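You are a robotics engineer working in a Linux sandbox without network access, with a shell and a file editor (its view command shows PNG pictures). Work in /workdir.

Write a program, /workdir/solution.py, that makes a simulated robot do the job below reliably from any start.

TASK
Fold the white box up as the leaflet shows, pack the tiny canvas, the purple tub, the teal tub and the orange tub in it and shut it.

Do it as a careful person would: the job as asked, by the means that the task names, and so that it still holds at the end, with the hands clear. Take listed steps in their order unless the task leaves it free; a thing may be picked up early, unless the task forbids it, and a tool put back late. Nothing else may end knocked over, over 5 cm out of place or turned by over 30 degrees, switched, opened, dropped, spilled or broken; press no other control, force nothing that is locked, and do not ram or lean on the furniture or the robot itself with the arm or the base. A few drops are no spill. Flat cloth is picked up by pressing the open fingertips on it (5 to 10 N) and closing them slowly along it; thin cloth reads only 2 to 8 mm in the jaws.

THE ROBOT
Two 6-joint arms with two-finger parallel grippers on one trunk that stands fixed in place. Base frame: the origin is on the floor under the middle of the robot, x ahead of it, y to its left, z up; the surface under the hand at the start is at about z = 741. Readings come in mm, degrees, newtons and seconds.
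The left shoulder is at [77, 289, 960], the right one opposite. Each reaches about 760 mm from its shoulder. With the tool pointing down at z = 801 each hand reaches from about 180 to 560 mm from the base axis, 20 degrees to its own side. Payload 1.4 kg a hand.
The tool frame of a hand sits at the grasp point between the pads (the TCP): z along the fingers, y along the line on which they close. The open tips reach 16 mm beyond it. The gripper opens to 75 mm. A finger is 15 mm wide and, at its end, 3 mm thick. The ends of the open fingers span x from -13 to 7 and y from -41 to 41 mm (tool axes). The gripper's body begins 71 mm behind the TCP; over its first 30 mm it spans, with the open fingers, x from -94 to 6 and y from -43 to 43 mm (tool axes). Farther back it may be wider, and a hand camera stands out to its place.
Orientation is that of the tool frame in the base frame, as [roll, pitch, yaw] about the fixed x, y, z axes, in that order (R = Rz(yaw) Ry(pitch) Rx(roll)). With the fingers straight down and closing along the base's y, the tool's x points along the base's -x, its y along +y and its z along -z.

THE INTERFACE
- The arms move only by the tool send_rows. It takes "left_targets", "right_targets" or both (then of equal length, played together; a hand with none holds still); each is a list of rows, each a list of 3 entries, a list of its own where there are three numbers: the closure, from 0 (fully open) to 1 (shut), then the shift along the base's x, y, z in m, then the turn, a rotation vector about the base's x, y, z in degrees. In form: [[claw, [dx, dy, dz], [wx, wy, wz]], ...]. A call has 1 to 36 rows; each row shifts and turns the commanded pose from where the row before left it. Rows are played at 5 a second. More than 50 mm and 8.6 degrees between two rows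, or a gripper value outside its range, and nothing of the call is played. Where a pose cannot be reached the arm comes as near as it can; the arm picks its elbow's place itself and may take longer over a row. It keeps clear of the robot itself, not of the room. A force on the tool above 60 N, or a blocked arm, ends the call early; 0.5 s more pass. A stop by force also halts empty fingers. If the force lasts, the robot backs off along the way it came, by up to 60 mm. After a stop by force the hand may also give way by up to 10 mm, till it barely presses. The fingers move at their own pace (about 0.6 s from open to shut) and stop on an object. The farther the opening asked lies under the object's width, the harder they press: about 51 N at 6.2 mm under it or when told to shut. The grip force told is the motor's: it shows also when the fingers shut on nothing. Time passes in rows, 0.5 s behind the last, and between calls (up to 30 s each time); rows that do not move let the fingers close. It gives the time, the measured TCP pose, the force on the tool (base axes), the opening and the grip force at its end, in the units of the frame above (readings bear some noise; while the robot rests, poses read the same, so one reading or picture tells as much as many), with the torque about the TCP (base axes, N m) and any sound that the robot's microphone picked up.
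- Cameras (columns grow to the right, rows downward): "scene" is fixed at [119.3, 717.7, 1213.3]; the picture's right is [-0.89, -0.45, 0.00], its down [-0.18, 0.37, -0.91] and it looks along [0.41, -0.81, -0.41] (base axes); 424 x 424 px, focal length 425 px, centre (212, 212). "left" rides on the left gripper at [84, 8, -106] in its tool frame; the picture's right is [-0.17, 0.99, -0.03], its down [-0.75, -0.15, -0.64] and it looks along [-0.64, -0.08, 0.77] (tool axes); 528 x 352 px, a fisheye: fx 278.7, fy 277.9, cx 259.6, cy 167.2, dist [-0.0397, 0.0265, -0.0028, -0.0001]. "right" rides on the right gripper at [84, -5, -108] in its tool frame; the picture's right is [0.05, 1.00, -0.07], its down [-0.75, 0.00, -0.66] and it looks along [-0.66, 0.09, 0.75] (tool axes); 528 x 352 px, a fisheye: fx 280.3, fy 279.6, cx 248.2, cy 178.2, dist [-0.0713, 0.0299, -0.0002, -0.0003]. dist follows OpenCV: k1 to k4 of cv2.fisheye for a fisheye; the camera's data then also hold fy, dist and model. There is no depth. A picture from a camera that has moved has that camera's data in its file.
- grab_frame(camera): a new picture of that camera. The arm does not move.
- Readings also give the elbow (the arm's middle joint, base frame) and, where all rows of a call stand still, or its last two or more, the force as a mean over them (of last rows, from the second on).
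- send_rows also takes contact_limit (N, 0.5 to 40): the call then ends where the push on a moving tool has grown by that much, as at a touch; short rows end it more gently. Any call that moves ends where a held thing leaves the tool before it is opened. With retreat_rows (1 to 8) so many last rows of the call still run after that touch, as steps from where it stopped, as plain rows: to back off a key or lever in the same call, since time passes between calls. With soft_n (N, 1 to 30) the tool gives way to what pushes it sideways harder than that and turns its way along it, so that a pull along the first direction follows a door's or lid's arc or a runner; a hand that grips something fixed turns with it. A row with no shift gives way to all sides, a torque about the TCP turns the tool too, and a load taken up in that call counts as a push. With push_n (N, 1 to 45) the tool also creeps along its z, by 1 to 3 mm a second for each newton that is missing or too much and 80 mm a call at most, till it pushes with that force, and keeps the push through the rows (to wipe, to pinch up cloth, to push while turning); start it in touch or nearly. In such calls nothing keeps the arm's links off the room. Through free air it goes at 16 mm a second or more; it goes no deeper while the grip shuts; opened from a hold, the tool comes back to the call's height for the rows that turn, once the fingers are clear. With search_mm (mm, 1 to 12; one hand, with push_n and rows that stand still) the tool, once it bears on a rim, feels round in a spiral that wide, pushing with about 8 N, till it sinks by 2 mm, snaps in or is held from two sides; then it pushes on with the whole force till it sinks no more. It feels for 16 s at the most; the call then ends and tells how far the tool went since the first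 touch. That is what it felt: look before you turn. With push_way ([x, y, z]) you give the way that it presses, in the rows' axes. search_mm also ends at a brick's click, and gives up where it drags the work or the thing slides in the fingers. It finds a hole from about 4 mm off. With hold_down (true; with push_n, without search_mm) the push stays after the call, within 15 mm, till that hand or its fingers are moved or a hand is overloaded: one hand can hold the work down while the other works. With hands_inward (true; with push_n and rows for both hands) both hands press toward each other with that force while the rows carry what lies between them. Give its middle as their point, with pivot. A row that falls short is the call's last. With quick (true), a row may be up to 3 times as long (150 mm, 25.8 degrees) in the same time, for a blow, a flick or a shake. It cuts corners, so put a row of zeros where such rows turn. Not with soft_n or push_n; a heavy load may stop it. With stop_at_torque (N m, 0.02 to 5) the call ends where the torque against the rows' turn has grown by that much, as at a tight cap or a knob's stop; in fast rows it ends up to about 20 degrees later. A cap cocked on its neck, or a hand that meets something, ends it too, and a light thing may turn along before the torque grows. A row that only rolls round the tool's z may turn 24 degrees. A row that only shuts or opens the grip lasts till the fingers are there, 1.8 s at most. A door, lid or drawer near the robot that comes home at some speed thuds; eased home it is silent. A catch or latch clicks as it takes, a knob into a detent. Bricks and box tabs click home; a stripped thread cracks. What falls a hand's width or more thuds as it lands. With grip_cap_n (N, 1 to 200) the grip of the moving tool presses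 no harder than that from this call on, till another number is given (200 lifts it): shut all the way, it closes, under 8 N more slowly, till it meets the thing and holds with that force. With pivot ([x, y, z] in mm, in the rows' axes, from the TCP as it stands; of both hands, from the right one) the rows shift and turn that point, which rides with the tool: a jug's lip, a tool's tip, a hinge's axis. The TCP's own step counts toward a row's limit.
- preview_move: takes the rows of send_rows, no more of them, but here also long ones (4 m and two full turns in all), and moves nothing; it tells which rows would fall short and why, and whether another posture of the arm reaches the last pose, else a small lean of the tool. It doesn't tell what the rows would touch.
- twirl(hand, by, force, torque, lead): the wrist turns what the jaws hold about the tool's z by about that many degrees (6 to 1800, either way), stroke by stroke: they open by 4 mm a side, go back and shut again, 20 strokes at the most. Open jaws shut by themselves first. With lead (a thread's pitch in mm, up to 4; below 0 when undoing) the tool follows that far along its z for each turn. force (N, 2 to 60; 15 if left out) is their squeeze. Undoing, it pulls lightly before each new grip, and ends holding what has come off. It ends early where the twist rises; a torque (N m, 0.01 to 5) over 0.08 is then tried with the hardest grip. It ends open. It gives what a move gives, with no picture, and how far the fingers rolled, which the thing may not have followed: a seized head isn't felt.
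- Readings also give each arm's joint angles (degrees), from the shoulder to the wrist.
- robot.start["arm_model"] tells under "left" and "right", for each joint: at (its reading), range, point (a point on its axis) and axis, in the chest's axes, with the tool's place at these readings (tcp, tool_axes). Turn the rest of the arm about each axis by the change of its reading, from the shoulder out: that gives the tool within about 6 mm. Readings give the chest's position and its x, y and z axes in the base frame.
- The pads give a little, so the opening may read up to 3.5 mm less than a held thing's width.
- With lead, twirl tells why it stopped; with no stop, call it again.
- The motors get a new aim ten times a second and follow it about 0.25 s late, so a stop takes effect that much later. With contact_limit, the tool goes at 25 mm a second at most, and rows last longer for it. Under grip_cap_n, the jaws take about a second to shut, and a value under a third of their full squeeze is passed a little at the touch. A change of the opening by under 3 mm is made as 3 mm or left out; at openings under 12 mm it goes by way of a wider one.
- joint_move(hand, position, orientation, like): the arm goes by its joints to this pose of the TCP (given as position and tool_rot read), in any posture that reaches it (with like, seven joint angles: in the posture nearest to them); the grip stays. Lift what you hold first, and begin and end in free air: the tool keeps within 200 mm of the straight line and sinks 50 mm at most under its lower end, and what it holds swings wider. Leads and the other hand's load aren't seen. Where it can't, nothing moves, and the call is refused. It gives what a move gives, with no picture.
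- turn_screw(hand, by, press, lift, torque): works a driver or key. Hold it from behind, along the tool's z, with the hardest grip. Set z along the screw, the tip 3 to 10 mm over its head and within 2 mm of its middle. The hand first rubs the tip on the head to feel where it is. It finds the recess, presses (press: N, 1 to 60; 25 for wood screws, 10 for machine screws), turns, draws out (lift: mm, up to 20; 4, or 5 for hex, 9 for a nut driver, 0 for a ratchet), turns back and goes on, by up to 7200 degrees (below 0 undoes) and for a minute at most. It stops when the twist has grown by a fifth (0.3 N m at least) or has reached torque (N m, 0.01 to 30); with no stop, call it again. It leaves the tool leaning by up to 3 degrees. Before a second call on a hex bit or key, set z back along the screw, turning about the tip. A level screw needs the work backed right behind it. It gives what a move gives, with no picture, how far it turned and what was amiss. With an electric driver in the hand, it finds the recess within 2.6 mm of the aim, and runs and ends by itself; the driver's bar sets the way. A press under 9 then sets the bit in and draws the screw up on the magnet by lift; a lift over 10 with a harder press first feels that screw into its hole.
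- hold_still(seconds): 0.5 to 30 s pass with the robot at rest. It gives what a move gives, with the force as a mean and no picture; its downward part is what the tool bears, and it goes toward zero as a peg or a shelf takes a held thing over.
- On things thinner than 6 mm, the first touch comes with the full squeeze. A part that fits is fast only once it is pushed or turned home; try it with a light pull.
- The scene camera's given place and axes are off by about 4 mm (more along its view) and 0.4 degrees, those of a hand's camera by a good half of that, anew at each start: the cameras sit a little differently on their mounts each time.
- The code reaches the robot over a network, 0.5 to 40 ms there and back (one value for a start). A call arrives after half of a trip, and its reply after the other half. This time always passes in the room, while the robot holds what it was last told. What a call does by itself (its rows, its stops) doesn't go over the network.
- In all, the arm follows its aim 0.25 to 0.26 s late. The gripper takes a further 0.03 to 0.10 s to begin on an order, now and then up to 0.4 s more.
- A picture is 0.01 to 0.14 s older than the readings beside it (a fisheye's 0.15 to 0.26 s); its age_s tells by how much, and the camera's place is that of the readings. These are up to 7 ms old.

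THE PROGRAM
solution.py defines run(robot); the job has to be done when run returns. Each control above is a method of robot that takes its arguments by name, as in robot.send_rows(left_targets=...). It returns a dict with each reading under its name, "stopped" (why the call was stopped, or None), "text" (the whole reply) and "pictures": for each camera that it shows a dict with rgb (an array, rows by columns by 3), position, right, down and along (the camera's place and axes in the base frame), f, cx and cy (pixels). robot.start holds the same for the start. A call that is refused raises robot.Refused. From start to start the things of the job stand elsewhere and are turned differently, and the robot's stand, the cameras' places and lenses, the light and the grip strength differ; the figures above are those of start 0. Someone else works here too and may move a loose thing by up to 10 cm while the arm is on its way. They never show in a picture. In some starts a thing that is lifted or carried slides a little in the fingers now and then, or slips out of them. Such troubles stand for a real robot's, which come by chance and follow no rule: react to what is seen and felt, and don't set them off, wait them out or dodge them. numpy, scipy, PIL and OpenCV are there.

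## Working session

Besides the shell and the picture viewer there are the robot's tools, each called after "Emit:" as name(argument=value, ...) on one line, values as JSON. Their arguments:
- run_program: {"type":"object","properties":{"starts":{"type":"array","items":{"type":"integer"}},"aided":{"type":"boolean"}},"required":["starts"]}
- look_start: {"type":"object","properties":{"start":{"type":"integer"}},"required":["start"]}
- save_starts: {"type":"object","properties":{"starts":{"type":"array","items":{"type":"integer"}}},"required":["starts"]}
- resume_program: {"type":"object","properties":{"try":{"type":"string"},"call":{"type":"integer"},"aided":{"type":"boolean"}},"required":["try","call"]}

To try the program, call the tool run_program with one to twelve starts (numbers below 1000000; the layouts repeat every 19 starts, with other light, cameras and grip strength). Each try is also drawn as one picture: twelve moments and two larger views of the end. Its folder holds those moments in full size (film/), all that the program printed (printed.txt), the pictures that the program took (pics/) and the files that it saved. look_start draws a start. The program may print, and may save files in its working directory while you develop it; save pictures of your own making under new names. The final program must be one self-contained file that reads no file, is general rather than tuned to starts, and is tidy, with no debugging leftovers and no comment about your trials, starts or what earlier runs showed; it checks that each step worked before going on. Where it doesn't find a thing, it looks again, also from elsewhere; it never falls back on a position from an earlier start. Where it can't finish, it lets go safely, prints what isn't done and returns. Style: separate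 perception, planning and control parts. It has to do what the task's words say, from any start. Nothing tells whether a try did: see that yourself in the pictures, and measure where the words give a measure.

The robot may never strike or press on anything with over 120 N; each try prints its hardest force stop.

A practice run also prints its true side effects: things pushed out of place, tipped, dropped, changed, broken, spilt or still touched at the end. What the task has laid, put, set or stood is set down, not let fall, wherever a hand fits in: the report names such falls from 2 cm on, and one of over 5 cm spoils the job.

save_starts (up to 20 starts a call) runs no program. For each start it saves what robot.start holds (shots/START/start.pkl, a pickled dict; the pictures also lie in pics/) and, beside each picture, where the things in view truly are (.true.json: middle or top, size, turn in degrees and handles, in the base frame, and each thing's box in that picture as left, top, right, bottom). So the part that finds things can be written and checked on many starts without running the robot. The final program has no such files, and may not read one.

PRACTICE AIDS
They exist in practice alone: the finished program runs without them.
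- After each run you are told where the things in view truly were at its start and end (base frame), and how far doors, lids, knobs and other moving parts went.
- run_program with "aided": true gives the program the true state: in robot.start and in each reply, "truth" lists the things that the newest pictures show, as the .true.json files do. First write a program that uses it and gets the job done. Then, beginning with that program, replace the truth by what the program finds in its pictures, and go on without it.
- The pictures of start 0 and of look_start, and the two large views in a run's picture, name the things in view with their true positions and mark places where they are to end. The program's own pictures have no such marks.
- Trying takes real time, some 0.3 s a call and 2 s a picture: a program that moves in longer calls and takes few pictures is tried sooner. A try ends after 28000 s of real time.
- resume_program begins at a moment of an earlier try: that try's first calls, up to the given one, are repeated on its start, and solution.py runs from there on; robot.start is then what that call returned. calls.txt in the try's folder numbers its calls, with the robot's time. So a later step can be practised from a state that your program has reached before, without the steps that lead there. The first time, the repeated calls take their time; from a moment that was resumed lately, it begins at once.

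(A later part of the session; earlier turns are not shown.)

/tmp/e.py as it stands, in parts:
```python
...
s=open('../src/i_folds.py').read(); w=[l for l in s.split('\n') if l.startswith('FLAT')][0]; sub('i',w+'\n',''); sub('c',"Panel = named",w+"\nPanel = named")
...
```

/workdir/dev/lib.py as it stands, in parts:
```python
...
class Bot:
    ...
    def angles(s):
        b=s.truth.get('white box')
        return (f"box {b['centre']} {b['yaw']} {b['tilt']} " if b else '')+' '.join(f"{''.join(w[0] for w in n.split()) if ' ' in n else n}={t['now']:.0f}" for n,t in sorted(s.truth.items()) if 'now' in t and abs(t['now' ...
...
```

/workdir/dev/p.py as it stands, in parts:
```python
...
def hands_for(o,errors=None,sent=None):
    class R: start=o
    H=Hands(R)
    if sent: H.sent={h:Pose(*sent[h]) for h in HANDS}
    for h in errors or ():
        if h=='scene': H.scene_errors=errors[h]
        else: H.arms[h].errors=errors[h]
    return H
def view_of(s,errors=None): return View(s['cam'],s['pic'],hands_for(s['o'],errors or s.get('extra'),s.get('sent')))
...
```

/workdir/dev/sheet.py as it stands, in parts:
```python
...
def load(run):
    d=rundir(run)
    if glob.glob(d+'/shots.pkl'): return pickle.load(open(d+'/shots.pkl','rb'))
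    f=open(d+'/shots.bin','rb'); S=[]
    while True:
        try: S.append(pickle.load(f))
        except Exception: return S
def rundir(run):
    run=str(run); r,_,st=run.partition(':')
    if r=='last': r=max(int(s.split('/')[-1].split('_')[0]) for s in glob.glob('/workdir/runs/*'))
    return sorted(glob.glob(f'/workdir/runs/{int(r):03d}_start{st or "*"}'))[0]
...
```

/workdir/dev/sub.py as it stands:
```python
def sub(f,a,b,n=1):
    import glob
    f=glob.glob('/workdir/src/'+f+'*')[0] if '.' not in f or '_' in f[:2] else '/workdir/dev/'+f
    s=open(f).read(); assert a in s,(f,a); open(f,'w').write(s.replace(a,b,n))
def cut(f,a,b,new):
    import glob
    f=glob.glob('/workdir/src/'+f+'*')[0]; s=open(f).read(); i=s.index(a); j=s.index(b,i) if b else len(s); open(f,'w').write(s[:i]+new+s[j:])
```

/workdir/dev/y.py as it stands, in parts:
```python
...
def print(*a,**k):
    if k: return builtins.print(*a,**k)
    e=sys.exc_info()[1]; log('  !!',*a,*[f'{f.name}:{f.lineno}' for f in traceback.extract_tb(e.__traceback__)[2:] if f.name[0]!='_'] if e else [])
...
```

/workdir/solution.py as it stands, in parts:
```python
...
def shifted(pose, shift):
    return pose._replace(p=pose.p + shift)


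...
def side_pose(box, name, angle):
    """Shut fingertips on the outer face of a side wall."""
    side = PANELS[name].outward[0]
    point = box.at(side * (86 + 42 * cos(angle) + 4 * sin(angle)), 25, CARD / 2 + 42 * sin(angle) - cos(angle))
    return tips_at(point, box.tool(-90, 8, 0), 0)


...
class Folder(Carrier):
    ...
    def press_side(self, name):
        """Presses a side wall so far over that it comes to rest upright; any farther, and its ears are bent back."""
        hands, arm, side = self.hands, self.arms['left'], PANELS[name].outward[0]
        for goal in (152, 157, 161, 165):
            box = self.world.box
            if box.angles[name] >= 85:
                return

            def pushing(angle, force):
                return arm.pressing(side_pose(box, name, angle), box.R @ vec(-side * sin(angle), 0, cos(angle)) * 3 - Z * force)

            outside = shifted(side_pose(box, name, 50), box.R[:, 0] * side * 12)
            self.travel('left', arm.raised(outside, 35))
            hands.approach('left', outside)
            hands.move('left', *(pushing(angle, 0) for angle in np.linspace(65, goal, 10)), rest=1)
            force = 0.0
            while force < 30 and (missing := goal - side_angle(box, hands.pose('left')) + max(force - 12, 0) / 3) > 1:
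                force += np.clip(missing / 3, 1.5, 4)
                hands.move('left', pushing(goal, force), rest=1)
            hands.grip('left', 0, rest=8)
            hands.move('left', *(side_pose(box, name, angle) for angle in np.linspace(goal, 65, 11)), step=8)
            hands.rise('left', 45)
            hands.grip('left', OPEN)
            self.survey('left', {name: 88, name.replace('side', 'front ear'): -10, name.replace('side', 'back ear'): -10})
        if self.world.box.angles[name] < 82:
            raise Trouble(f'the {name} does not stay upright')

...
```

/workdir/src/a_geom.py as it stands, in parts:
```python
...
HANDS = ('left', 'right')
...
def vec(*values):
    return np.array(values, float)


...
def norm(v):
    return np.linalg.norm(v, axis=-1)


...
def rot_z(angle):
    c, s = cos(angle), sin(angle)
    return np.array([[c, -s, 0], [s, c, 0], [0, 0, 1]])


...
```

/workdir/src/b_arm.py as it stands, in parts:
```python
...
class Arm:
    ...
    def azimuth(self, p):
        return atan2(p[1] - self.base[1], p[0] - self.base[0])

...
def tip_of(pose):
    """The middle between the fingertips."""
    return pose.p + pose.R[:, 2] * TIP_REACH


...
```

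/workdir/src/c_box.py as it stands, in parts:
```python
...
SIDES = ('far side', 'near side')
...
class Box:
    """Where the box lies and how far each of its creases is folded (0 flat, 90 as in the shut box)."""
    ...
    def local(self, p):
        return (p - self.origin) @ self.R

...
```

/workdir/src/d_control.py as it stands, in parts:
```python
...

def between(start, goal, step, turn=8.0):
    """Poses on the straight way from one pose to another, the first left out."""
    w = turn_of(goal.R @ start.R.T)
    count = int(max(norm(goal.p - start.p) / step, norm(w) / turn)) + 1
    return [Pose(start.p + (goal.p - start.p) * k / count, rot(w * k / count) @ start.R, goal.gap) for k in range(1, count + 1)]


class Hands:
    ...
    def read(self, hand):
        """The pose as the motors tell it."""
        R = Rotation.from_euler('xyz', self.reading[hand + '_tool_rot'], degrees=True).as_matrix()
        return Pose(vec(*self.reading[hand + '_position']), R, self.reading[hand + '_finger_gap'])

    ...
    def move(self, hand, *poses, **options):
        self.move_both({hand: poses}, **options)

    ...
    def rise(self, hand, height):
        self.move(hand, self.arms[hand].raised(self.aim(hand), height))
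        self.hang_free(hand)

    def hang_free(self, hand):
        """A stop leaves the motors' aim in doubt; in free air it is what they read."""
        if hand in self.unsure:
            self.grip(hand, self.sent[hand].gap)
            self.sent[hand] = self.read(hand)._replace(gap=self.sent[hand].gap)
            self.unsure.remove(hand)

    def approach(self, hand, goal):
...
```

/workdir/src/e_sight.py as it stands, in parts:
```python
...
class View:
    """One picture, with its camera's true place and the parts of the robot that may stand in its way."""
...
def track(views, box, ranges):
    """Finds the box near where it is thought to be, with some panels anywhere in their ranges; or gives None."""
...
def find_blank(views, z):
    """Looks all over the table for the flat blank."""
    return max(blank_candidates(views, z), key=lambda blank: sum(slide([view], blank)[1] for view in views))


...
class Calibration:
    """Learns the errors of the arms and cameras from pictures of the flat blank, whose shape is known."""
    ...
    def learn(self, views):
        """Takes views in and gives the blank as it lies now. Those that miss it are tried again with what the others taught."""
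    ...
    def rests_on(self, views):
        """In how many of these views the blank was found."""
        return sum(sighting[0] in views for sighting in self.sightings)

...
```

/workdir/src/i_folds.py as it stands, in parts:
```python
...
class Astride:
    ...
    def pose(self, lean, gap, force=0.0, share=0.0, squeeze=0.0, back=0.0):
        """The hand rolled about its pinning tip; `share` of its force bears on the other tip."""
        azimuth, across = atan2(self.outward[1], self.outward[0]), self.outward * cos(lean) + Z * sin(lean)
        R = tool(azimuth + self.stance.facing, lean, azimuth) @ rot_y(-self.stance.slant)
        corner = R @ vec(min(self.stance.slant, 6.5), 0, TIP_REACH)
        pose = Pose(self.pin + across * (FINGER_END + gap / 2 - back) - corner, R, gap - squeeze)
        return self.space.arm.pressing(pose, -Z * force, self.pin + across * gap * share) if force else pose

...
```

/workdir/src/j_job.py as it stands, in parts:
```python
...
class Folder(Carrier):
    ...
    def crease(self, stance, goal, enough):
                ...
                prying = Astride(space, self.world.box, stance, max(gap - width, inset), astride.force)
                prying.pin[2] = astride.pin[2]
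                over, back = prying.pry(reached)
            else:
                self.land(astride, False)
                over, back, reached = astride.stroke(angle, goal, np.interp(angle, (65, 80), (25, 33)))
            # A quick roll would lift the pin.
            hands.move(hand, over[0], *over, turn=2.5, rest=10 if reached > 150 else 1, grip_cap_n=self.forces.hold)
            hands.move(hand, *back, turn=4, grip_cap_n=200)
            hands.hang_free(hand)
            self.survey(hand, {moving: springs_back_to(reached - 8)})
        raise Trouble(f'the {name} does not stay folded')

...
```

View /workdir/v/s.png

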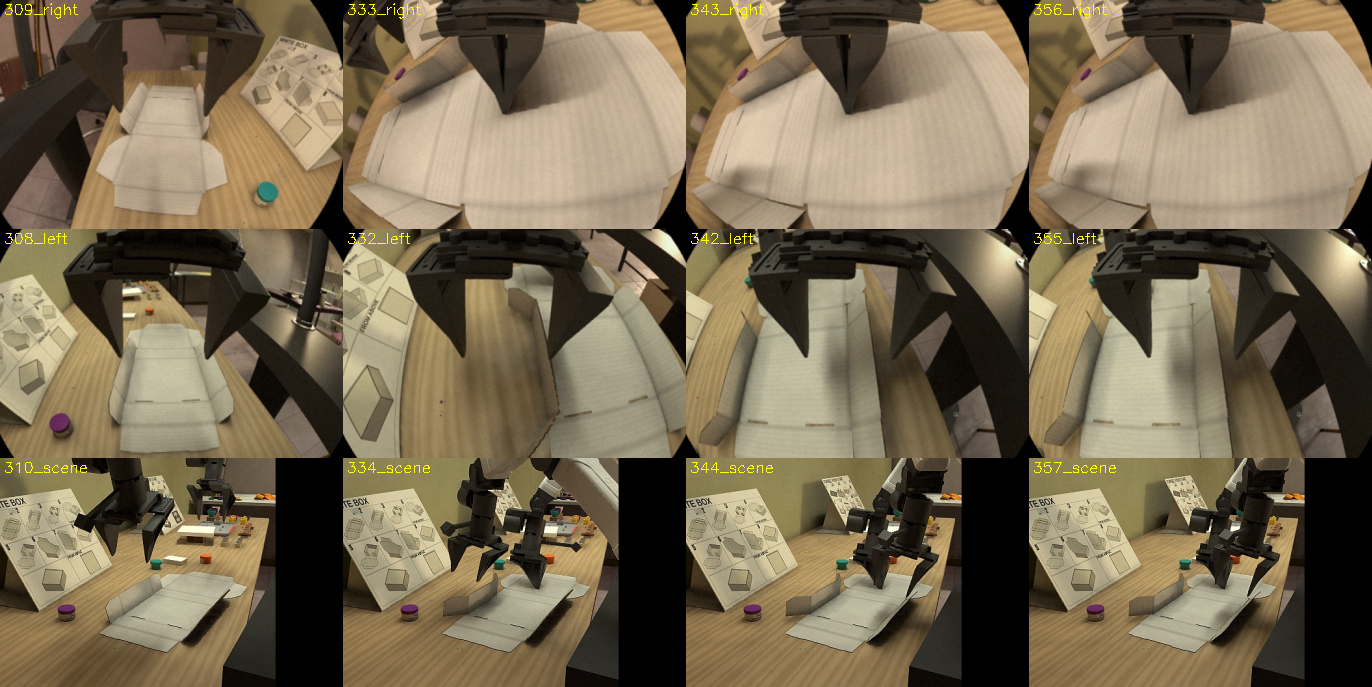

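```bash
cd /workdir/dev; sed -n '1,/^def slide/p;/^def swing/,/^def follow_box/p' ../src/e_sight.py; cat ../runs/078_start42/pics/246_left.json | tr -d ' \n' | cut -c1-400
```

```text
# ============================================================================= perception: cameras

def sample(image, uv):
    """The image's values at fractional pixels; 0 outside it."""
    rows = uv.reshape(-1, uv.shape[-2], 2).astype(np.float32)
    return cv2.remap(image, rows, None, cv2.INTER_LINEAR).reshape(uv.shape[:-1] + image.shape[2:])


class View:
    """One picture, with its camera's true place and the parts of the robot that may stand in its way."""

    def __init__(self, name, picture, hands):
        self.name, self.rgb = name, np.asarray(picture['rgb'])
        self.focal, self.centre = vec(picture['f'], picture.get('fy', picture['f'])), vec(picture['cx'], picture['cy'])
        self.fisheye = picture.get('dist')
        u, _, vt = np.linalg.svd(np.c_[picture['right'], picture['down'], picture['along']])
        self.mount = vec(*picture['position']), u @ vt
        self.arm = hands.arms.get(name)
        if self.arm:
            p, R, self.gap = hands.read(name)
            self.mount = (self.mount[0] - p) @ R, R.T @ self.mount[1]
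            self.joints = self.arm.loaded_joints(p, R, hands.sent[name])
        self.locate(hands)
        self.bulk = np.vstack([hands.arms[hand].capsules(hands.pose(hand))[:9 if hand == name else None] for hand in HANDS])
        self.smooth = cv2.GaussianBlur(self.rgb.astype(np.float32), (0, 0), 0.8)
        tones = self.smooth @ np.float32([[0, 0.8], [0.2, 0.2], [0.8, 0]]) + 10
        level = cv2.blur(cv2.dilate(tones, np.ones((7, 7))), (5, 5))
        self.slopes = np.dstack([np.gradient(tones, axis=axis) / level for axis in (1, 0)])

    def locate(self, hands):
        self.p, self.R = self.place(self.arm.errors if self.arm else hands.scene_errors)

    def place(self, errors):
        """The camera's position and axes, given the errors of what it stands on."""
        shift, turn = errors[-6:-3], rot(errors[-3:])
        p, R = self.arm.bent(*self.joints, errors) if self.arm else (np.zeros(3), np.eye(3))
        return p + R @ (self.mount[0] + shift), R @ turn @ self.mount[1]

    def lens(self, points):
        if self.fisheye is None:
            return points[..., :2] / np.maximum(points[..., 2:], 1e-6) * self.focal + self.centre
        radius = np.maximum(np.hypot(points[..., 0], points[..., 1]), 1e-9)
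        angle = np.arctan2(radius, points[..., 2])
        k, square = self.fisheye, np.minimum(angle ** 2, 2.0)
        bent = angle * (1 + square * (k[0] + square * (k[1] + square * (k[2] + square * k[3]))))
        return points[..., :2] * (bent / radius)[..., None] * self.focal + self.centre

    def project(self, points):
        return self.lens((points - self.p) @ self.R)

    def frames(self, uv, border=4):
        """Which pixels lie inside the picture and inside a fisheye's circle."""
        size = vec(*self.rgb.shape[1::-1])
        inside = ((uv > border) & (uv < size - border)).all(-1)
        return inside if self.fisheye is None else inside & (norm((uv - self.centre) / self.focal) < 1.0)

    def sees(self, points):
        """Which points are in the picture and not behind the robot."""
        seen = self.frames(self.project(points))
        for z in BODY[1:]:
            part = np.clip((z - points[..., 2]) / (self.p[2] - points[..., 2]), 0, 1)
            seen &= points[..., 0] + (self.p[0] - points[..., 0]) * part > BODY[0]
        clear = segment_distance(self.p, points[seen, None], self.bulk[:, :3], self.bulk[:, 3:6]) - self.bulk[:, 6]
        seen[seen] = clear.min(1) > 1.0
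        return seen


# ================================================================================= perception: box

class Edges:
    """The box's edges that a view should show, and how much the picture looks like an edge across each of them."""

    STEP = 0.5

    def __init__(self, view, box, reach, panel='floor'):
        frames = [box.frame(name) for name in NAMES]
        index = np.flatnonzero(CARRIES[NAMES.index(panel), RIM_PANEL])
        R, t = (np.array(column)[RIM_PANEL[index]] for column in zip(*frames))
        points = np.einsum('nij,nj->ni', R, RIM_PLACE[index]) + t
        facing = np.sign((R[:, :, 2] * (view.p - points)).sum(1))
        points += R[:, :, 2] * facing[:, None] * CARD / 2
        folded = vec(*box.angles.values())[RIM_CREASE[index]] > 35
        keep = (RIM_CREASE[index] < 0) | (folded & (facing < 0))
        keep[keep] = view.sees(points[keep])
        keep[keep] = ~box.hides(points[keep], view.p)
        self.index, self.points, R = index[keep], points[keep], R[keep]
        self.panel = RIM_PANEL[self.index]
        outward = np.einsum('nij,nj->ni', R, RIM_OUTWARD[self.index])
        self.uv = view.project(self.points)
        per_mm = np.stack([view.project(self.points + axis * 0.1) - self.uv for axis in (X, Y, Z)], -1) * 10
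        along = np.einsum('nij,nj->ni', per_mm, np.cross(R[:, :, 2], outward)) * facing[keep, None]
        self.weight = np.minimum(1.0, norm(along) * RIM_SPACING / 4)
        self.across = unit(along)[:, ::-1] * [-1, 1]
        self.pixels_per_mm = np.einsum('ni,nij->nj', self.across, per_mm)
        self.offsets = np.arange(-reach, reach + 0.1, self.STEP)
        self.evidence = np.zeros((0, len(self.offsets)))
        if keep.any():
            uv = self.uv[:, None] + self.offsets[:, None] * self.across[:, None]
            # A cut edge that faces the camera is a dark band; beyond it, or beyond an averted one, anything may show.
            band = np.maximum(-CARD * facing[keep] * (self.pixels_per_mm * R[:, :, 2]).sum(1), 0)
            darker = -self.change(view, uv, along)[..., 0]
            beyond = self.change(view, uv + (band[:, None] * self.across)[:, None], along)
            beyond = np.maximum(abs(beyond).max(-1), beyond[..., 1] - beyond[..., 0])
            strength = 0.6 * np.maximum(darker, 0) + 0.5 * beyond
            self.evidence = strength / (strength + 0.04)

    def change(self, view, uv, along):
        """The change per pixel of the picture's bluish and reddish tones across the edges, less that along them."""
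        slopes = sum(sample(view.slopes, uv + along[:, None] * k) for k in (-3, -1, 1, 3)).reshape(uv.shape + (2,)) / 4
        across, lengthwise = (np.einsum('ni,nkit->nkt', way, slopes) for way in (self.across, unit(along)))
        return np.sign(across) * np.maximum(abs(across) - 0.7 * abs(lengthwise), 0)

    def score(self):
        return float(self.weight @ (self.evidence.max(1) - 0.42))

    def found(self):
        """For each point, how many pixels off the edge was found, and how far that can be trusted."""
        reach = self.offsets[-1]
        peaks = self.evidence[:, 1:-1] * (self.evidence[:, 1:-1] >= np.maximum(self.evidence[:, :-2], self.evidence[:, 2:]))
        rows, best = np.arange(len(peaks)), (peaks * (1 - 0.3 * abs(self.offsets[1:-1]) / reach)).argmax(1)
        before, at, after = (self.evidence[rows, best + k] for k in range(3))
        offset = self.offsets[best + 1] + self.STEP * np.clip((before - after) / 2 / np.minimum(before - 2 * at + after, -1e-6), -1, 1)
        trust = np.clip((peaks[rows, best] - 0.3) / 0.35, 0, 1) / (1 + (offset / max(0.8, reach / 4)) ** 2)
        return offset, self.weight * trust

    def per_degree(self, pivot, axis):
        return np.radians((np.cross(axis, self.points - pivot) * self.pixels_per_mm).sum(1))


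def slide(views, box, span=24, turn=6):
def swing(views, box, ranges, step=2.0):
    """Tries panels, each carried by the one before, at all angles in their ranges. Gives the box at the best."""
    def score(other):
        seen = sum(Edges(view, other, 0.75 * step, next(iter(ranges))).score() for view in views)
        return seen - 0.08 * sum(abs(other.angles[name] - box.angles[name]) for name in ranges)

    return max((box.folded(dict(zip(ranges, angles))) for angles in product(*(np.arange(*ends, step) for ends in ranges.values()))), key=score)


Fit = namedtuple('Fit', 'box views covariance support count')


def fit(views, box, spread, play=(0.7, 0.2), reaches=(6, 4, 3, 2, 2)):
    """Fits the box's place, heading and angles, and each camera's place, to the edges in the views.

    `spread` tells how far x, y, the heading and each panel's angle may be off; `play` the same for a camera.
    """
    views = [copy(view) for view in views]
    prior = np.diag(np.r_[spread, np.tile(np.repeat(play, 3), len(views))] ** -2.0)
    total, own = np.zeros(len(prior)), len(spread)
    for reach in reaches:
        normal, pull, hits, count = prior.copy(), -prior @ total, 0.0, 1e-6
        for k, view in enumerate(views):
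            edges = Edges(view, box, reach)
            offset, trust = edges.found()
            slopes = np.zeros((len(offset), len(prior)))
            slopes[:, :3] = np.c_[edges.pixels_per_mm[:, :2], edges.per_degree(box.origin, Z)]
            for j, name in enumerate(NAMES[1:], 1):
                slopes[:, 2 + j] = edges.per_degree(*box.hinge(name)) * CARRIES[j, edges.panel]
            slopes[:, own + 6 * k:][:, :6] = -np.c_[edges.pixels_per_mm, np.transpose([edges.per_degree(view.p, a) for a in (X, Y, Z)])]
            normal += slopes.T * trust @ slopes
            pull += slopes.T @ (trust * offset)
            hits, count = hits + trust.sum(), count + edges.weight.sum()
        step = np.linalg.solve(normal, pull)
        total += step
        box = Box(box.origin + vec(*step[:2], 0), box.yaw + step[2], {name: box.angles[name] + a for name, a in zip(NAMES[1:], step[3:own])})
        for view, change in zip(views, step[own:].reshape(-1, 6)):
            view.p, view.R = view.p + change[:3], rot(change[3:]) @ view.R
    return Fit(box, views, np.linalg.inv(normal), hits / count, hits)


def spreads(shift, turn, angles):
    return np.r_[shift, shift, turn, [angles.get(name, 0.01) for name in NAMES[1:]]]


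def track(views, box, ranges):
    """Finds the box near where it is thought to be, with some panels anywhere in their ranges; or gives None."""
    spread = spreads(5, 2, {**dict.fromkeys(box.loose(), 1.0), **dict.fromkeys(ranges, 4.0)})
    box = fit(views, slide(views, box)[0], spread, play=(1.5, 0.3)).box.folded({name: box.angles[name] for name in ranges})
    for name in ranges:
        if name == 'back':
            box = swing(views, box, {part: ranges[part] for part in ('back', 'lid')}, 4.0)
        elif name != 'lid':
            box = swing(views, box, {name: ranges[name]})
    found = fit(views, box, spread, play=(1.5, 0.3), reaches=(5, 4, 3, 2, 2))
    return found if found.support > 0.4 and found.count > 60 else None


def follow_box(views, box, expected):
{"position":[429.9,363.2,1002.3],"right":[0.9898,-0.1084,-0.0927],"down":[0.0174,-0.5536,0.8326],"along":[-0.1416,-0.8257,-0.546],"f":260.4,"cx":263.2,"cy":167.6,"fy":259.7,"dist":[-0.0219,0.0249,0.0,-0.0004],"model":"fisheye","age_s":0.228}
```

```bash
cd /workdir/dev; cat >> p.py <<'E'
def state_of(st,step):
    import zlib,base64
    return pickle.loads(zlib.decompress(base64.b64decode(open(f'{rundir(st)}/state_{step}.txt').read().split()[1])))
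def unaided_views(st,ref,ks,errors):
    """views of an unaided run, with mounts and errors from an aided run of the same start"""
    from PIL import Image
    f=open(rundir(ref)+'/shots.bin','rb'); S=[pickle.load(f) for _ in range(2)]; M={s['cam']:view_of(s).mount for s in S}; o=dict(S[0]['o']); P=[]
    for k in ks:
        j=glob.glob(f'{rundir(st)}/pics/{k:03d}_*.json')[0]; c=j.split('_')[-1][:-5]; p=json.load(open(j)); p['rgb']=np.array(Image.open(j[:-4]+'png').convert('RGB')); P.append((c,p))
        if c in M:
            R=np.c_[p['right'],p['down'],p['along']]@M[c][1].T; o[c+'_tool_rot']=Rotation.from_matrix(R).as_euler('xyz',degrees=True); o[c+'_position']=vec(*p['position'])-R@M[c][0]
    H=hands_for(o,errors); return [View(c,p,H) for c,p in P],H
E
sed -n '/^Drawing/,$p' ../src/h_layout.py; ./py <<'E'
D=state_of('79:42','fold_sides'); E={**D['errors'],'scene':D['scene']}; b=Box(*D['box']); print(D['work'][:2])
for k in (194,232,241,246,265,284,303,308):
    V,H=unaided_views('78:42','79:42',[k,k+1,k+2],E); R={n:(0,100) for n in SIDES}
    f=track(V,b,R); f=track(V,f.box,R); b=f.box
    print(k,b.origin,round(b.yaw,1),[round(b.angles[n]) for n in SIDES],round(f.support,2),'tip',b.local(tip_of(H.pose('left'))),[np.round(v.p-u.p) for v,u in zip(f.views,V)])
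E
```

```text
Drawing = namedtuple('Drawing', 'hand wall take draw leave box')


def ledge(table, box, name, along=0.0):
    """How much table there is beyond the cut edge of a panel that lies flat."""
    crease, axis = box.hinge(name)
    return table.inside(crease + axis * along + np.cross(Z, axis) * WIDTHS[name])


def snag(width):
    """Above 0 for a ledge on which a finger would catch the table's edge instead of the card's."""
    return 10 - abs(width - 6)


def work_place(table):
    """Where the box is best folded: in easy reach of both hands, on the table and clear of the leaflet."""
    def cost(box):
        widths = [ledge(table, box, name) for name in ('near side', 'near wing')]
        leaflet = distance_to(table.taken)[footprint(box)].min() if table.taken.any() else 100
        return 0.4 * abs(box.origin[0] - 380) + max(0, 75 - leaflet) + sum(max(0, snag(width) + 8, -2 * (width + 26)) for width in widths)

    return min((Box((x, 65, table.level), 0) for x in range(370, 396, 5)), key=cost)


def part_way(box, goal, part):
    yaw = box.yaw + wrap(goal.yaw - box.yaw) * part
    return box.moved(box.at(*MIDDLE) * (1 - part) + goal.at(*MIDDLE) * part - rot_z(yaw) @ MIDDLE, yaw)


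def at_wall(box, wall, y, R, gap=0.0, roll=0.0):
    """The fingers round a side wall's upper edge, rolled outward for a low wall, the outer one close to the card."""
    side, M = PANELS[wall].outward[0], rot(-roll * box.hinge(wall)[1])
    pose = Pose(box.on(wall, (side * 136, y, CARD / 2)) - M @ box.R[:, 0] * side * max(gap / 2 - 12, 0), M @ R, gap)
    return shifted(pose, -pose.R[:, 2] * max(tips_at(box.at(0, 0, 4), pose.R, gap).p[2] - pose.p[2], 0))


def drawings(box, goal):
    """Ways to take a side wall by its upper edge and draw the box toward a goal."""
    walls = [name for name in SIDES if box.angles[name] > 12]
    for part, (rolled, out), lean, y, wall, hand, heading in product(
            (1, 0.6, 0.3), ((48, 32), (33, 32), (48, 16), (33, 16), (33, 0)), (0, 20), (-20, -50, 30), walls, HANDS, (-90, 90)):
        def holding(box, angle, *shape):
            return at_wall(box.folded({wall: angle}), wall, y, box.tool(heading, lean), *shape)

        angle, boxes = box.angles[wall], [part_way(box, goal, part * share) for share in np.linspace(0, 1, 5)]
        roll, drawn = np.clip(rolled - angle, 0, 30), boxes[-1].folded({wall: max(angle, 48)})
        take = [holding(box, angle, gap, roll) for gap in (56, 24, 0)]
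        out = np.clip(85 - drawn.angles[wall], 0, out)
        kick = 0.65 * max(80 - drawn.angles[wall] - out, 0) * drawn.R @ PANELS[wall].outward  # of a wall that springs back when let go
        draw = [holding(box, 89) for box in boxes[:-1]] + [shifted(holding(drawn, 89 - out, 0, out), kick)]
        yield Drawing(hand, wall, take, [shifted(pose, Z * 2) for pose in draw], holding(drawn, drawn.angles[wall], 56, out), drawn)


def grips(arm, name, place, hold):
    """Poses that hold a thing at a place, the likeliest first. The canvas turns a little to suit the fingers."""
    lean, past = hold
    if name == CANVAS:
        ahead = arm.azimuth(place.p) + wrap(place.yaw - arm.azimuth(place.p), 180)
        headings, height, gap = [ahead + turn for turn in (0, 180, 8, -8, 16, -16)], 5, OPEN
    else:
        headings, height, gap = [arm.azimuth(place.p) + turn for turn in sorted(range(-105, 106, 15), key=abs)], 8, 64
    poses = [tips_at(place.p + vec(cos(heading) * past, sin(heading) * past, height), tool(heading, lean), gap) for heading in headings]
    return [pose for pose in poses if arm.reaches(pose)]


def backed(pose, distance=55.0):
    """The pose from which the fingers go straight in."""
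    return shifted(pose, unit(Z * 0.3 - pose.R[:, 2]) * distance)


def lifted(pose):
    return shifted(pose, vec(*-pose.R[:2, 2] * 8, 18))


def plan_carry(spaces, name, place, goals, holds=HOLDS):
    """The easiest way to bring a thing to one of the goals, which come in the order of preference; or None."""
    plans = []
    for (hand, space), hold in product(spaces.items(), holds):
        if any(plan.cost < hold[0] * 0.1 for plan in plans):
            continue
        take, room = roomiest(lambda pose: min(space.fit(backed(pose, d)) for d in (0, 25, 55)), grips(space.arm, name, place, hold), 6)
        for goal in goals if room > -4 else []:
            if norm((goal.p - space.arm.base)[:2]) > 520 + 4 * hold[0]:
                continue
            puts = [pose._replace(gap=SIZES[name][1] + 14) for pose in grips(space.arm, name, goal, hold)
                    if name != CANVAS or abs(pose.R[:, 1] @ rot_z(goal.yaw)[:, 0]) < 0.01]
            put, more = roomiest(lambda pose: min(space.fit(shifted(pose, Z * z)) for z in (0, 25, 80)), puts, 4)
            if more > -2:
                detour = norm(goal.p - place.p) - norm(goals[0].p - place.p)
                plans.append(Carry(hold[0] * 0.1 + detour * 0.02 + max(0, 6 - room) + max(0, 4 - more), name, hand, take, put, goal))
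                break
    return min(plans, key=lambda plan: plan.cost, default=None)


class Parking:
    """Where things can wait while the box is drawn to its work place and folded there."""

    def __init__(self, world, work, arms):
        self.world, self.work, self.arms = world, work, arms
        swept = np.any([footprint(part_way(world.box, work, part)) for part in np.linspace(0, 1, 9)], 0)
        zone = (work.local(ground_at(0))[..., :2] @ WORK_ZONE[:, :2].T + WORK_ZONE[:, 2]).max(-1)
        self.clear = np.minimum(distance_to(swept) - 12, zone).astype(np.float32)

    def allows(self, name, place, spare=0.0):
        return sample(self.clear, cell_of(foot_outline(name, place))).min() > spare

    def places(self, name, relay=False):
        """Free places that a hand reaches with little lean, the nearest first; for a relay, that both hands reach."""
        table, things = self.world.table, self.world.things
        free = (distance_to(~table.bare) > 50) & (distance_to(table.taken) > 80) & (abs(GROUND[..., 1] + 130) < 410)
        points = ground_at(table.level)[::3, ::3][free[::3, ::3]]
        distances = np.array([norm((points - arm.base)[:, :2]) for arm in self.arms])
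        easy = (distances.max(0) < 560 if relay else distances.min(0) < 565) & (points[:, 0] > 290)
        for other in things.keys() - {name}:
            easy &= norm(points - things[other].p) > 42 + (SIZES[name][0] + SIZES[other][0]) / 2
        places = [Place(p, self.arms[k].azimuth(p)) for p, k in zip(points[easy], distances.argmin(0)[easy])]
        return sorted((place for place in places if relay or self.allows(name, place, 8)), key=lambda place: norm(place.p - things[name].p))
(array([385. ,  65. , 740.4]), 0.0)
194 [397.6  56.7 742.2] 2.2 [48, 1] 0.81 tip [-112.5   -2.6   14. ] [array([1., 1., 1.]), array([-0., -1.,  1.]), array([-1.,  0.,  0.])]
232 [400.6  58.2 742.2] 1.4 [47, 79] 0.69 tip [101.9  38.6  17.6] [array([-0.,  1.,  0.]), array([-0., -1.,  1.]), array([ 0.,  0., -0.])]
241 [404.3  58.2 742.2] 1.3 [73, 79] 0.72 tip [94.8 36.7 15. ] [array([-2.,  0., -0.]), array([ 1., -1.,  1.]), array([1., 1., 0.])]
246 [401.9  57.6 742.2] 1.4 [75, 80] 0.82 tip [ 22.2 176.6 181.3] [array([-0.,  2.,  1.]), array([ 0., -3.,  1.]), array([0., 1., 0.])]
265 [412.3  54.2 742.2] -3.1 [75, 77] 0.76 tip [-93.3 -11.3  67.7] [array([0., 1., 1.]), array([ 0., -2.,  1.]), array([-0.,  1.,  0.])]
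284 [427.8  56.9 742.2] -2.1 [75, 55] 0.74 tip [-114.4  -15.7   67.5] [array([0., 1., 1.]), array([ 0., -2.,  1.]), array([-0.,  1.,  0.])]
303 [396.9  59.2 742.2] -1.7 [75, 55] 0.74 tip [-105.3  -15.9   65.1] [array([0., 1., 0.]), array([ 0., -2.,  2.]), array([-0.,  1.,  0.])]
308 [396.5  60.1 742.2] -1.7 [75, 55] 0.78 tip [  6.5 174.  179.1] [array([0., 1., 1.]), array([ 0., -3.,  1.]), array([-1.,  2., -0.])]
```

```bash
cd /workdir/dev; ./py <<'E'
D=state_of('79:42','fold_sides'); E={**D['errors'],'scene':D['scene']}
ks=sorted(int(f.split('/')[-1][:3]) for f in glob.glob(rundir('78:42')+'/pics/*.png'))
first=[k for k in ks if k>0][:18]; second=[k for k in ks if 161<k<194]
Z0={'scene':np.zeros(6)}
def one(k):
    V,H=unaided_views('78:42','79:42',[k],Z0); return V[0],H
V=[one(k)[0] for k in first]; H=one(1)[1]
C=Calibration(H,find_blank(V[:13],741.)); b=C.learn(V); print(b.origin,C.rests_on(V))
for h in HANDS: print(h,H.arms[h].errors,'\n',np.array([np.ravel(t) for _,t in C.tips[h]]).T)
print(E['left'])
E
```

```text
[397.9 181.  740.7] 17
left [ -0.1  -0.2  -0.8  -3.5  -3.    1.8 -12.4   1.4  -1.7   0.7  -0.2   0.7   1.2  -0.8  -1.9   0.3   2.8   0.9  -0.3  -0.1  -0.5  -0.2] 
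 [[208.6 208.7 208.7 208.7 208.8 208.7]
 [150.9 150.7 150.7 150.7 150.9 150.9]
 [343.  342.5 342.8 342.8 342.8 342.9]
 [153.4 153.5 153.4 153.4 153.4 153.7]]
right [ 0.7  1.3  0.   0.1  2.2 -2.1  2.8 -2.  -1.  -0.1 -1.6  0.7  1.   0.1 -1.1  0.2  0.4  1.7  3.4 -0.1 -0.1 -0.2] 
 [[211.4 211.4 211.8 211.5 211.5 211.2]
 [172.4 172.4 172.3 172.2 172.5 172.4]
 [342.8 342.8 342.8 342.9 342.9 342.8]
 [178.5 178.5 178.5 178.5 178.5 178.5]]
[ -0.3  -0.4   0.   -4.3  -3.    1.5 -13.7   0.8  -0.9   0.7  -0.3   0.6   0.6   1.8  -1.6   0.    1.9   0.9  -0.1  -0.1  -0.3  -0.2]
```

```bash
cd /workdir/dev; ./py <<'E'
ks=sorted(int(f.split('/')[-1][:3]) for f in glob.glob(rundir('78:42')+'/pics/*.png'))
first=[k for k in ks if k>0][:18]; second=[k for k in ks if 161<k<194]
Z0={'scene':np.zeros(6)}
def one(k,E=Z0):
    V,H=unaided_views('78:42','79:42',[k],E); return V[0],H
V=[one(k)[0] for k in first]; H=one(1)[1]
C=Calibration(H,find_blank(V[:13],741.)); b=C.learn(V)
errs=lambda:{**{h:H.arms[h].errors for h in HANDS},'scene':H.scene_errors}
W,_=unaided_views('78:42','79:42',[159,160,161],errs()); b=track(W,Box((390,62,b.origin[2]),0,{'far side':48}),{'far side':(30,70)}).box; print(b.origin,b.yaw,b.angles['far side'])
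C.blanks.append(b); V2=[one(k,errs())[0] for k in second]; b=C.learn(V2); print(b.origin,C.rests_on(V2),H.arms['left'].errors)
for k in (194,203,213,226,232,241,246,265,284,303,308):
    V,H2=unaided_views('78:42','79:42',[k,k+1,k+2],errs()); R={n:(0,100) for n in SIDES}
    f=track(V,b,R); f=track(V,f.box,R); b=f.box
    print(k,b.origin,round(b.yaw,1),[round(b.angles[n]) for n in SIDES],'tips',*[tip_of(H2.pose(h)) for h in HANDS])
E
```

```text
[395.5  58.7 740.7] 2.4196093169414907 48.86714098796123
[397.9  58.  741.7] 12 [ -0.2  -0.4  -0.   -4.3  -3.    1.7 -13.9   1.   -0.9   0.7  -0.3   0.7   0.7   1.7  -1.1  -0.    2.    1.1  -0.2  -0.   -0.3  -0.1]
194 [397.7  56.5 741.7] 2.2 [48, 1] tips [285.   49.7 755.3] [ 399.6 -181.7  923.4]
203 [395.   57.3 741.7] 2.3 [48, 17] tips [281.   44.6 756.8] [ 399.6 -181.7  923.5]
213 [399.9  57.  741.7] 1.6 [47, 36] tips [295.7  47.7 751.8] [ 398.3 -182.6  923.6]
226 [400.9  57.8 741.7] 1.6 [48, 80] tips [304.4  49.1 746.9] [ 397.9 -182.4  923.9]
232 [401.2  57.9 741.7] 1.4 [47, 80] tips [501.5  99.  759. ] [ 401.3 -183.   924.3]
241 [404.5  57.8 741.7] 1.4 [73, 79] tips [498.2  96.7 756.3] [ 401.3 -183.   924.4]
246 [402.4  57.4 741.7] 1.4 [75, 80] tips [420.4 234.6 923. ] [ 410.5 -251.   923.6]
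265 [412.5  53.9 741.7] -3.0 [75, 77] tips [318.4  47.4 809.2] [ 386.4 -176.9  922.2]
284 [427.9  56.6 741.7] -2.1 [75, 55] tips [312.8  45.  809. ] [ 385.7 -176.   920.1]
303 [397.   59.  741.7] -1.6 [75, 55] tips [290.8  46.  806.5] [ 386.8 -175.9  920.5]
308 [397.   59.9 741.7] -1.6 [75, 55] tips [408.6 233.8 920.8] [ 397.7 -248.8  920.8]
```

```bash
cd /workdir/dev; ./py <<'E'
for st in '79:42 79:40 79:43 79:49 79:50 79:52 79:55 79:56'.split():
    S=load(st); H=hands_for(S[0]['o']); out=[]
    for h in HANDS:
        D=[]
        for s in S:
            if s['cam']!=h or norm(vec(*s['o'][h+'_contact_force']))>7: continue
            p=vec(*s['o'][h+'_position']); D.append((p-s['sent'][h][0])@rot_z(H.arms[h].azimuth(p)))
        D=np.array(D); out+=[h[0],D.mean(0),D.std(0),abs(D).max(0).round()]
    print(st,*out)
E
./tr 79 42 213 247 | cut -c1-60 | awk '{printf "%s %s %s %s | ",$1,substr($2,1,4),$4,$NF}'
```

```text
79:42 l [ 0.3  0.2 -0. ] [1.2 1.1 1.2] [3. 3. 3.] r [-0.1 -0.1  0.6] [1.2 1.1 1.7] [3. 3. 5.]
79:40 l [0.7 0.5 0.5] [1.2 1.6 1.4] [ 4. 10. 10.] r [0.5 0.7 0.3] [0.9 0.8 0.8] [3. 3. 2.]
79:43 l [-0.3  0.5  0.4] [1.1 1.4 1.2] [3. 5. 4.] r [ 0.3  0.2 -0.2] [1.4 1.4 1.6] [3. 4. 5.]
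79:49 l [ 0.3 -0.1  0.8] [0.7 0.9 0.8] [2. 2. 3.] r [-0.  -0.6  0.3] [0.7 1.  1.2] [2. 3. 3.]
79:50 l [ 0.4 -0.2  0.2] [1.  1.1 1. ] [3. 3. 3.] r [0.1 0.9 0.9] [1.5 1.3 1.4] [3. 4. 5.]
79:52 l [-0.2 -0.5  0.4] [0.9 0.8 0.8] [2. 2. 2.] r [0.7 0.3 0.1] [1.2 1.  1. ] [4. 3. 3.]
79:55 l [-0.3 -1.6  1.2] [2.  1.4 1.7] [5. 5. 5.] r [0.5 0.2 0.4] [1.3 1.3 1.6] [3. 4. 5.]
79:56 l [-0.5  0.   0.8] [1.2 1.2 1.2] [3. 3. 3.] r [ 0.2 -0.6 -0.1] [1.6 1.2 1.4] [4. 4. 4.]
#214 trav -24,177,182 F0,0,1 | #215 trav 30,-308,182 F2,0,0 | #219 trav -0,-169,6 F-2,-1,1 | #220 sett 0,-167,7 F0,-1,0 | #221 hold -2,-166,1 F1,0,22 | #222 trav 128,23,69 F-3,2,0 | #223 appr 127,23,33 F0,0,0 | #224 sett 126,23,32 F0,0,1 | #225 pres 49,25,23 F2,-1,6 | #226 pres 48,26,22 F1,0,7 | #227 pres 47,26,20 F2,-2,9 | #228 pres 47,26,19 F1,0,9 | #229 pres 47,26,19 F2,0,8 | #230 pres 110,25,40 F-2,1,1 | #231 rise 109,25,82 F-1,0,-1 | #232 pres 71,24,77 F1,-1,0 | #236 trav -129,24,68 F0,-1,-1 | #237 appr -129,23,34 F0,-1,1 | #238 sett -131,23,31 F0,-1,1 | #239 pres -49,21,25 F-2,0,8 | #240 pres -48,20,23 F0,-3,7 | #241 pres -48,20,22 F0,-1,7 | #242 pres -48,20,22 F0,-1,6 | #243 pres -109,24,38 F1,-1,-1 | #244 rise -108,22,82 F-1,1,0 | #245 pres -145,23,78 F1,-1,0 | 
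```

```bash
cd /workdir/dev; grep -h " left q" ../runs/07[29]_start*/trace.txt | awk '{print $3}' | cut -d: -f1 | sort | uniq -c | tr '\n' ' '; echo; for f in ../runs/07[29]_start*/trace.txt; do grep -B1 hang_free $f | grep -v "hang_free\|^--" | awk '{split($5,a,",");split($6,b,","); printf "%s z%d,%d %s | ",substr($3,1,5),a[3],b[3],$(NF-1)}'; done | cut -c1-1800; grep -n hang_free ../src/*.py | cut -c1-90
```

```text
creas z9,8 F0,-1,-1 | creas z6,7 F0,0,-1 | trave z183,183 F-1,0,0 | let_g z181,181 F-1,0,0 | let_g z39,58 F1,1,-1 | creas z6,5 F2,1,-1 | trave z182,182 F1,0,0 | creas z8,7 F-4,-2,0 | creas z7,6 F0,0,-2 | trave z154,154 F1,0,0 | creas z8,8 F0,0,-2 | trave z183,182 F-2,0,-1 | creas z6,6 F-1,1,-1 | trave z182,182 F1,0,1 | trave z182,181 F-2,0,-1 | look_ z78,33 F1,0,0 | creas z13,10 F0,-2,-2 | trave z182,182 F-2,0,-1 | rise: z89,89 F0,1,0 | lift_ z26,0 F0,1,-2 | creas z11,9 F0,1,0 | trave z183,183 F-2,0,0 | creas z5,4 F1,2,-1 | trave z181,182 F2,0,0 | creas z6,7 F3,-3,-1 | trave z156,156 F1,0,0 | creas z11,9 F2,-2,0 | trave z182,181 F-2,0,-1 | creas z5,4 F2,1,0 | creas z5,3 F1,1,0 | trave z178,178 F2,0,0 | creas z3,3 F0,1,0 | trave z181,180 F2,1,0 | trave z182,182 F-1,0,0 | look_ z77,33 F0,0,1 | creas z6,6 F1,-3,-1 | trave z182,181 F-1,0,0 | rise: z93,93 F0,0,-1 | lift_ z27,0 F0,0,-1 | creas z8,7 F-2,-1,1 | trave z155,155 F1,0,-1 | creas z9,8 F0,0,-1 | trave z182,182 F-2,0,0 | creas z10,8 F2,0,-1 | creas z9,8 F-1,0,-1 | trave z184,184 F2,1,0 | creas z6,6 F3,-2,-1 | creas z5,5 F1,0,-1 | trave z154,154 F1,0,0 | rise: z90,90 F0,-1,0 | lift_ z25,0 F-1,-1,1 | creas z4,4 F1,1,-1 | trave z180,180 F1,0,0 | trave z27,0 F0,0,1 | trave z97,96 F-2,0,0 | creas z4,4 F3,2,-2 | trave z184,184 F2,0,0 | creas z10,7 F0,-1,-1 | trave z182,182 F-2,0,-1 | rise: z92,92 F2,-1,-1 | lift_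 z22,0 F0,0,-1 | creas z9,7 F0,0,-1 | trave z181,181 F2,0,0 | let_g z135,135 F0,0,0 | let_g z156,156 F1,0,0 | trave z182,181 F0,0,0 | trave z71,71 F2,-2,-1 | let_g z122,120 F0,0,-1 | let_g z153,153 F1,0,0 | creas z8,5 F-1,-1,-1 | trave z182,182 F-2,0,-1 | rise: z91,92 F0,-1,-1 | lift_ z25,0 F3,2,-1 | creas z8,10 F1,0,-1 | trave z181,181 F2,0,0 | rise: z91,91 F-1,0,0 | lift_ z25,0 F0,-1,-1 | creas z6,4 F0,-2,-2 | tra
../src/d_control.py:53:        self.hang_free(hand)
../src/d_control.py:55:    def hang_free(self, hand):
../src/j_job.py:27:        self.hands.hang_free(hand)
../src/j_job.py:63:        self.hands.hang_free(hand)
../src/j_job.py:73:        self.hands.hang_free(hand)
../src/j_job.py:366:            hands.hang_free(hand)
../src/j_job.py:648:                hands.hang_free(hand)
```

```bash
cd /workdir/dev; python3 - <<'E'
from sub import *
sub('d_','''        """A stop leaves the motors' aim in doubt; in free air it is what they read."""''','''        """A stop leaves the motors' aim in doubt; in free air it is what they read. The doubt ends high above the work."""''')
sub('d_','''            self.unsure.remove(hand)
''','''            if self.sent[hand].p[2] > HIGH_ABOVE:
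                self.unsure.remove(hand)
''')
sub('d_','''def between(''','''HIGH_ABOVE = 860.0


def between(''')
sub('j_','''            hands.move(hand, *back, turn=4, grip_cap_n=200)
            hands.hang_free(hand)
''','''            hands.move(hand, *back, turn=4, grip_cap_n=200)
            if hand in hands.unsure:
                hands.rise(hand, 15)
''')
E
grep -hA2 "  draw" ../runs/07[29]_start*/log.txt | grep -v "^--" | awk '/draw /{w=$3; split($4,g,","); next} /^  s[0-9]/&&w{split($2,a,"[,/]"); printf "%s %s:%d,%d/%d | ",w,$4,a[1]-g[1],a[2]-g[2],a[3]; w=""}'
```

```text
fs fs=48:-2,-1/2 | fs :0,2/0 | fs :-1,1/0 | fs fs=48:-7,-7/4 | ns ns=76:0,-1/0 | fs :4,2/0 | fs fs=43(+19):0,-24/-5 | fs fs=37:4,-23/-5 | fs fs=49:6,-3/1 | fs :-7,4/1 | fs fs=48:-21,-5/2 | ns ns=65:-2,0/-1 | fs :-6,-3/-1 | fs flap=85(-77):-17,7/-2 | fs flap=86(-77):-17,7/-2 | fs flap=86(-80):-17,7/-2 | fs flap=85(-14):-17,7/-2 | fs flap=85(-14):-17,7/-2 | fs flap=86(-14):-17,7/-2 | fs fs=49:6,3/2 | fs fs=90:-1,-1/0 | fs :1,1/0 | fs fs=44:-1,-9/1 | fs fs=50:4,2/1 | fs fs=88:1,1/0 | fs :2,1/-1 | fs :2,-1/0 | fs :1,0/0 | fs fs=46:3,0/1 | fs fs=88(+3):0,-2/0 | ns ns=43:11,0/0 | fs :2,0/0 | fs :1,0/0 | fs back=10(+80):1,-1/0 | fs fs=44:0,3/0 | fs :-2,2/0 | fs back=87(-6):-26,10/-2 | fs back=86(-7):-51,27/-9 | fs back=83(-6):-70,51/-15 | fs nw=87(-30):-94,78/-22 | fs fs=48:12,8/1 | fs fs=46:-3,-2/3 | fs fs=88:1,-1/0 | fs :0,0/0 | fs nw=89(+19):-22,8/-1 | fs nbe=89(-6):-30,2/-1 | fs nbe=89(-7):-32,-1/0 | fs fbe=89(-6):-28,3/2 | fs fbe=89(-6):-29,-2/1 | fs fbe=89(-7):-28,-2/2 | fs lid=79(+9):-32,1/2 | fs lid=80(+8):-30,-1/2 | fs flap=-15(+20):-31,-4/2 | fs nbe=89(-17):-36,-1/3 | fs back=87(-6):-33,-3/3 | fs nbe=89(-16):-27,-4/3 | fs fbe=89(-6):-33,1/3 | fs fbe=89(-6):-30,-3/3 | fs fbe=89(-6):-31,-4/3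 | fs fbe=89(-6):-32,-5/3 | fs fbe=89(-7):-26,2/3 | fs fbe=89(-7):-31,-2/2 | fs back=87(-6):-32,-4/2 | ns ns=47:-5,0/0 | fs fs=89(+6):-3,0/-1 | fs fs=44:10,-6/3 | fs fs=49:5,1/2 | fs fs=47:5,-2/1 | fs fs=45:3,-6/2 | fs fs=89(+4):-1,-1/0 | fs fs=46:3,-1/1 | fs fs=48:5,-3/3 | fs fs=47:-3,-2/4 | ns ns=75:-1,0/0 | fs fs=88(+5):0,-2/-1 | 
```

```bash
cd /workdir/dev; python3 - <<'E'
from sub import *
sub('j_','outside = shifted(side_pose(box, name, 50), box.R[:, 0] * side * 12)','outside = shifted(side_pose(box, name, np.clip(box.angles[name] - 15, 10, 50)), box.R[:, 0] * side * 12)')
E
./fin; ./mk y.py <(echo "TRUTH=False"); python3 -c "import ast;ast.parse(open('../solution.py').read())"
```

```text
unused ['__init__'] lines 2149 longest 152
```

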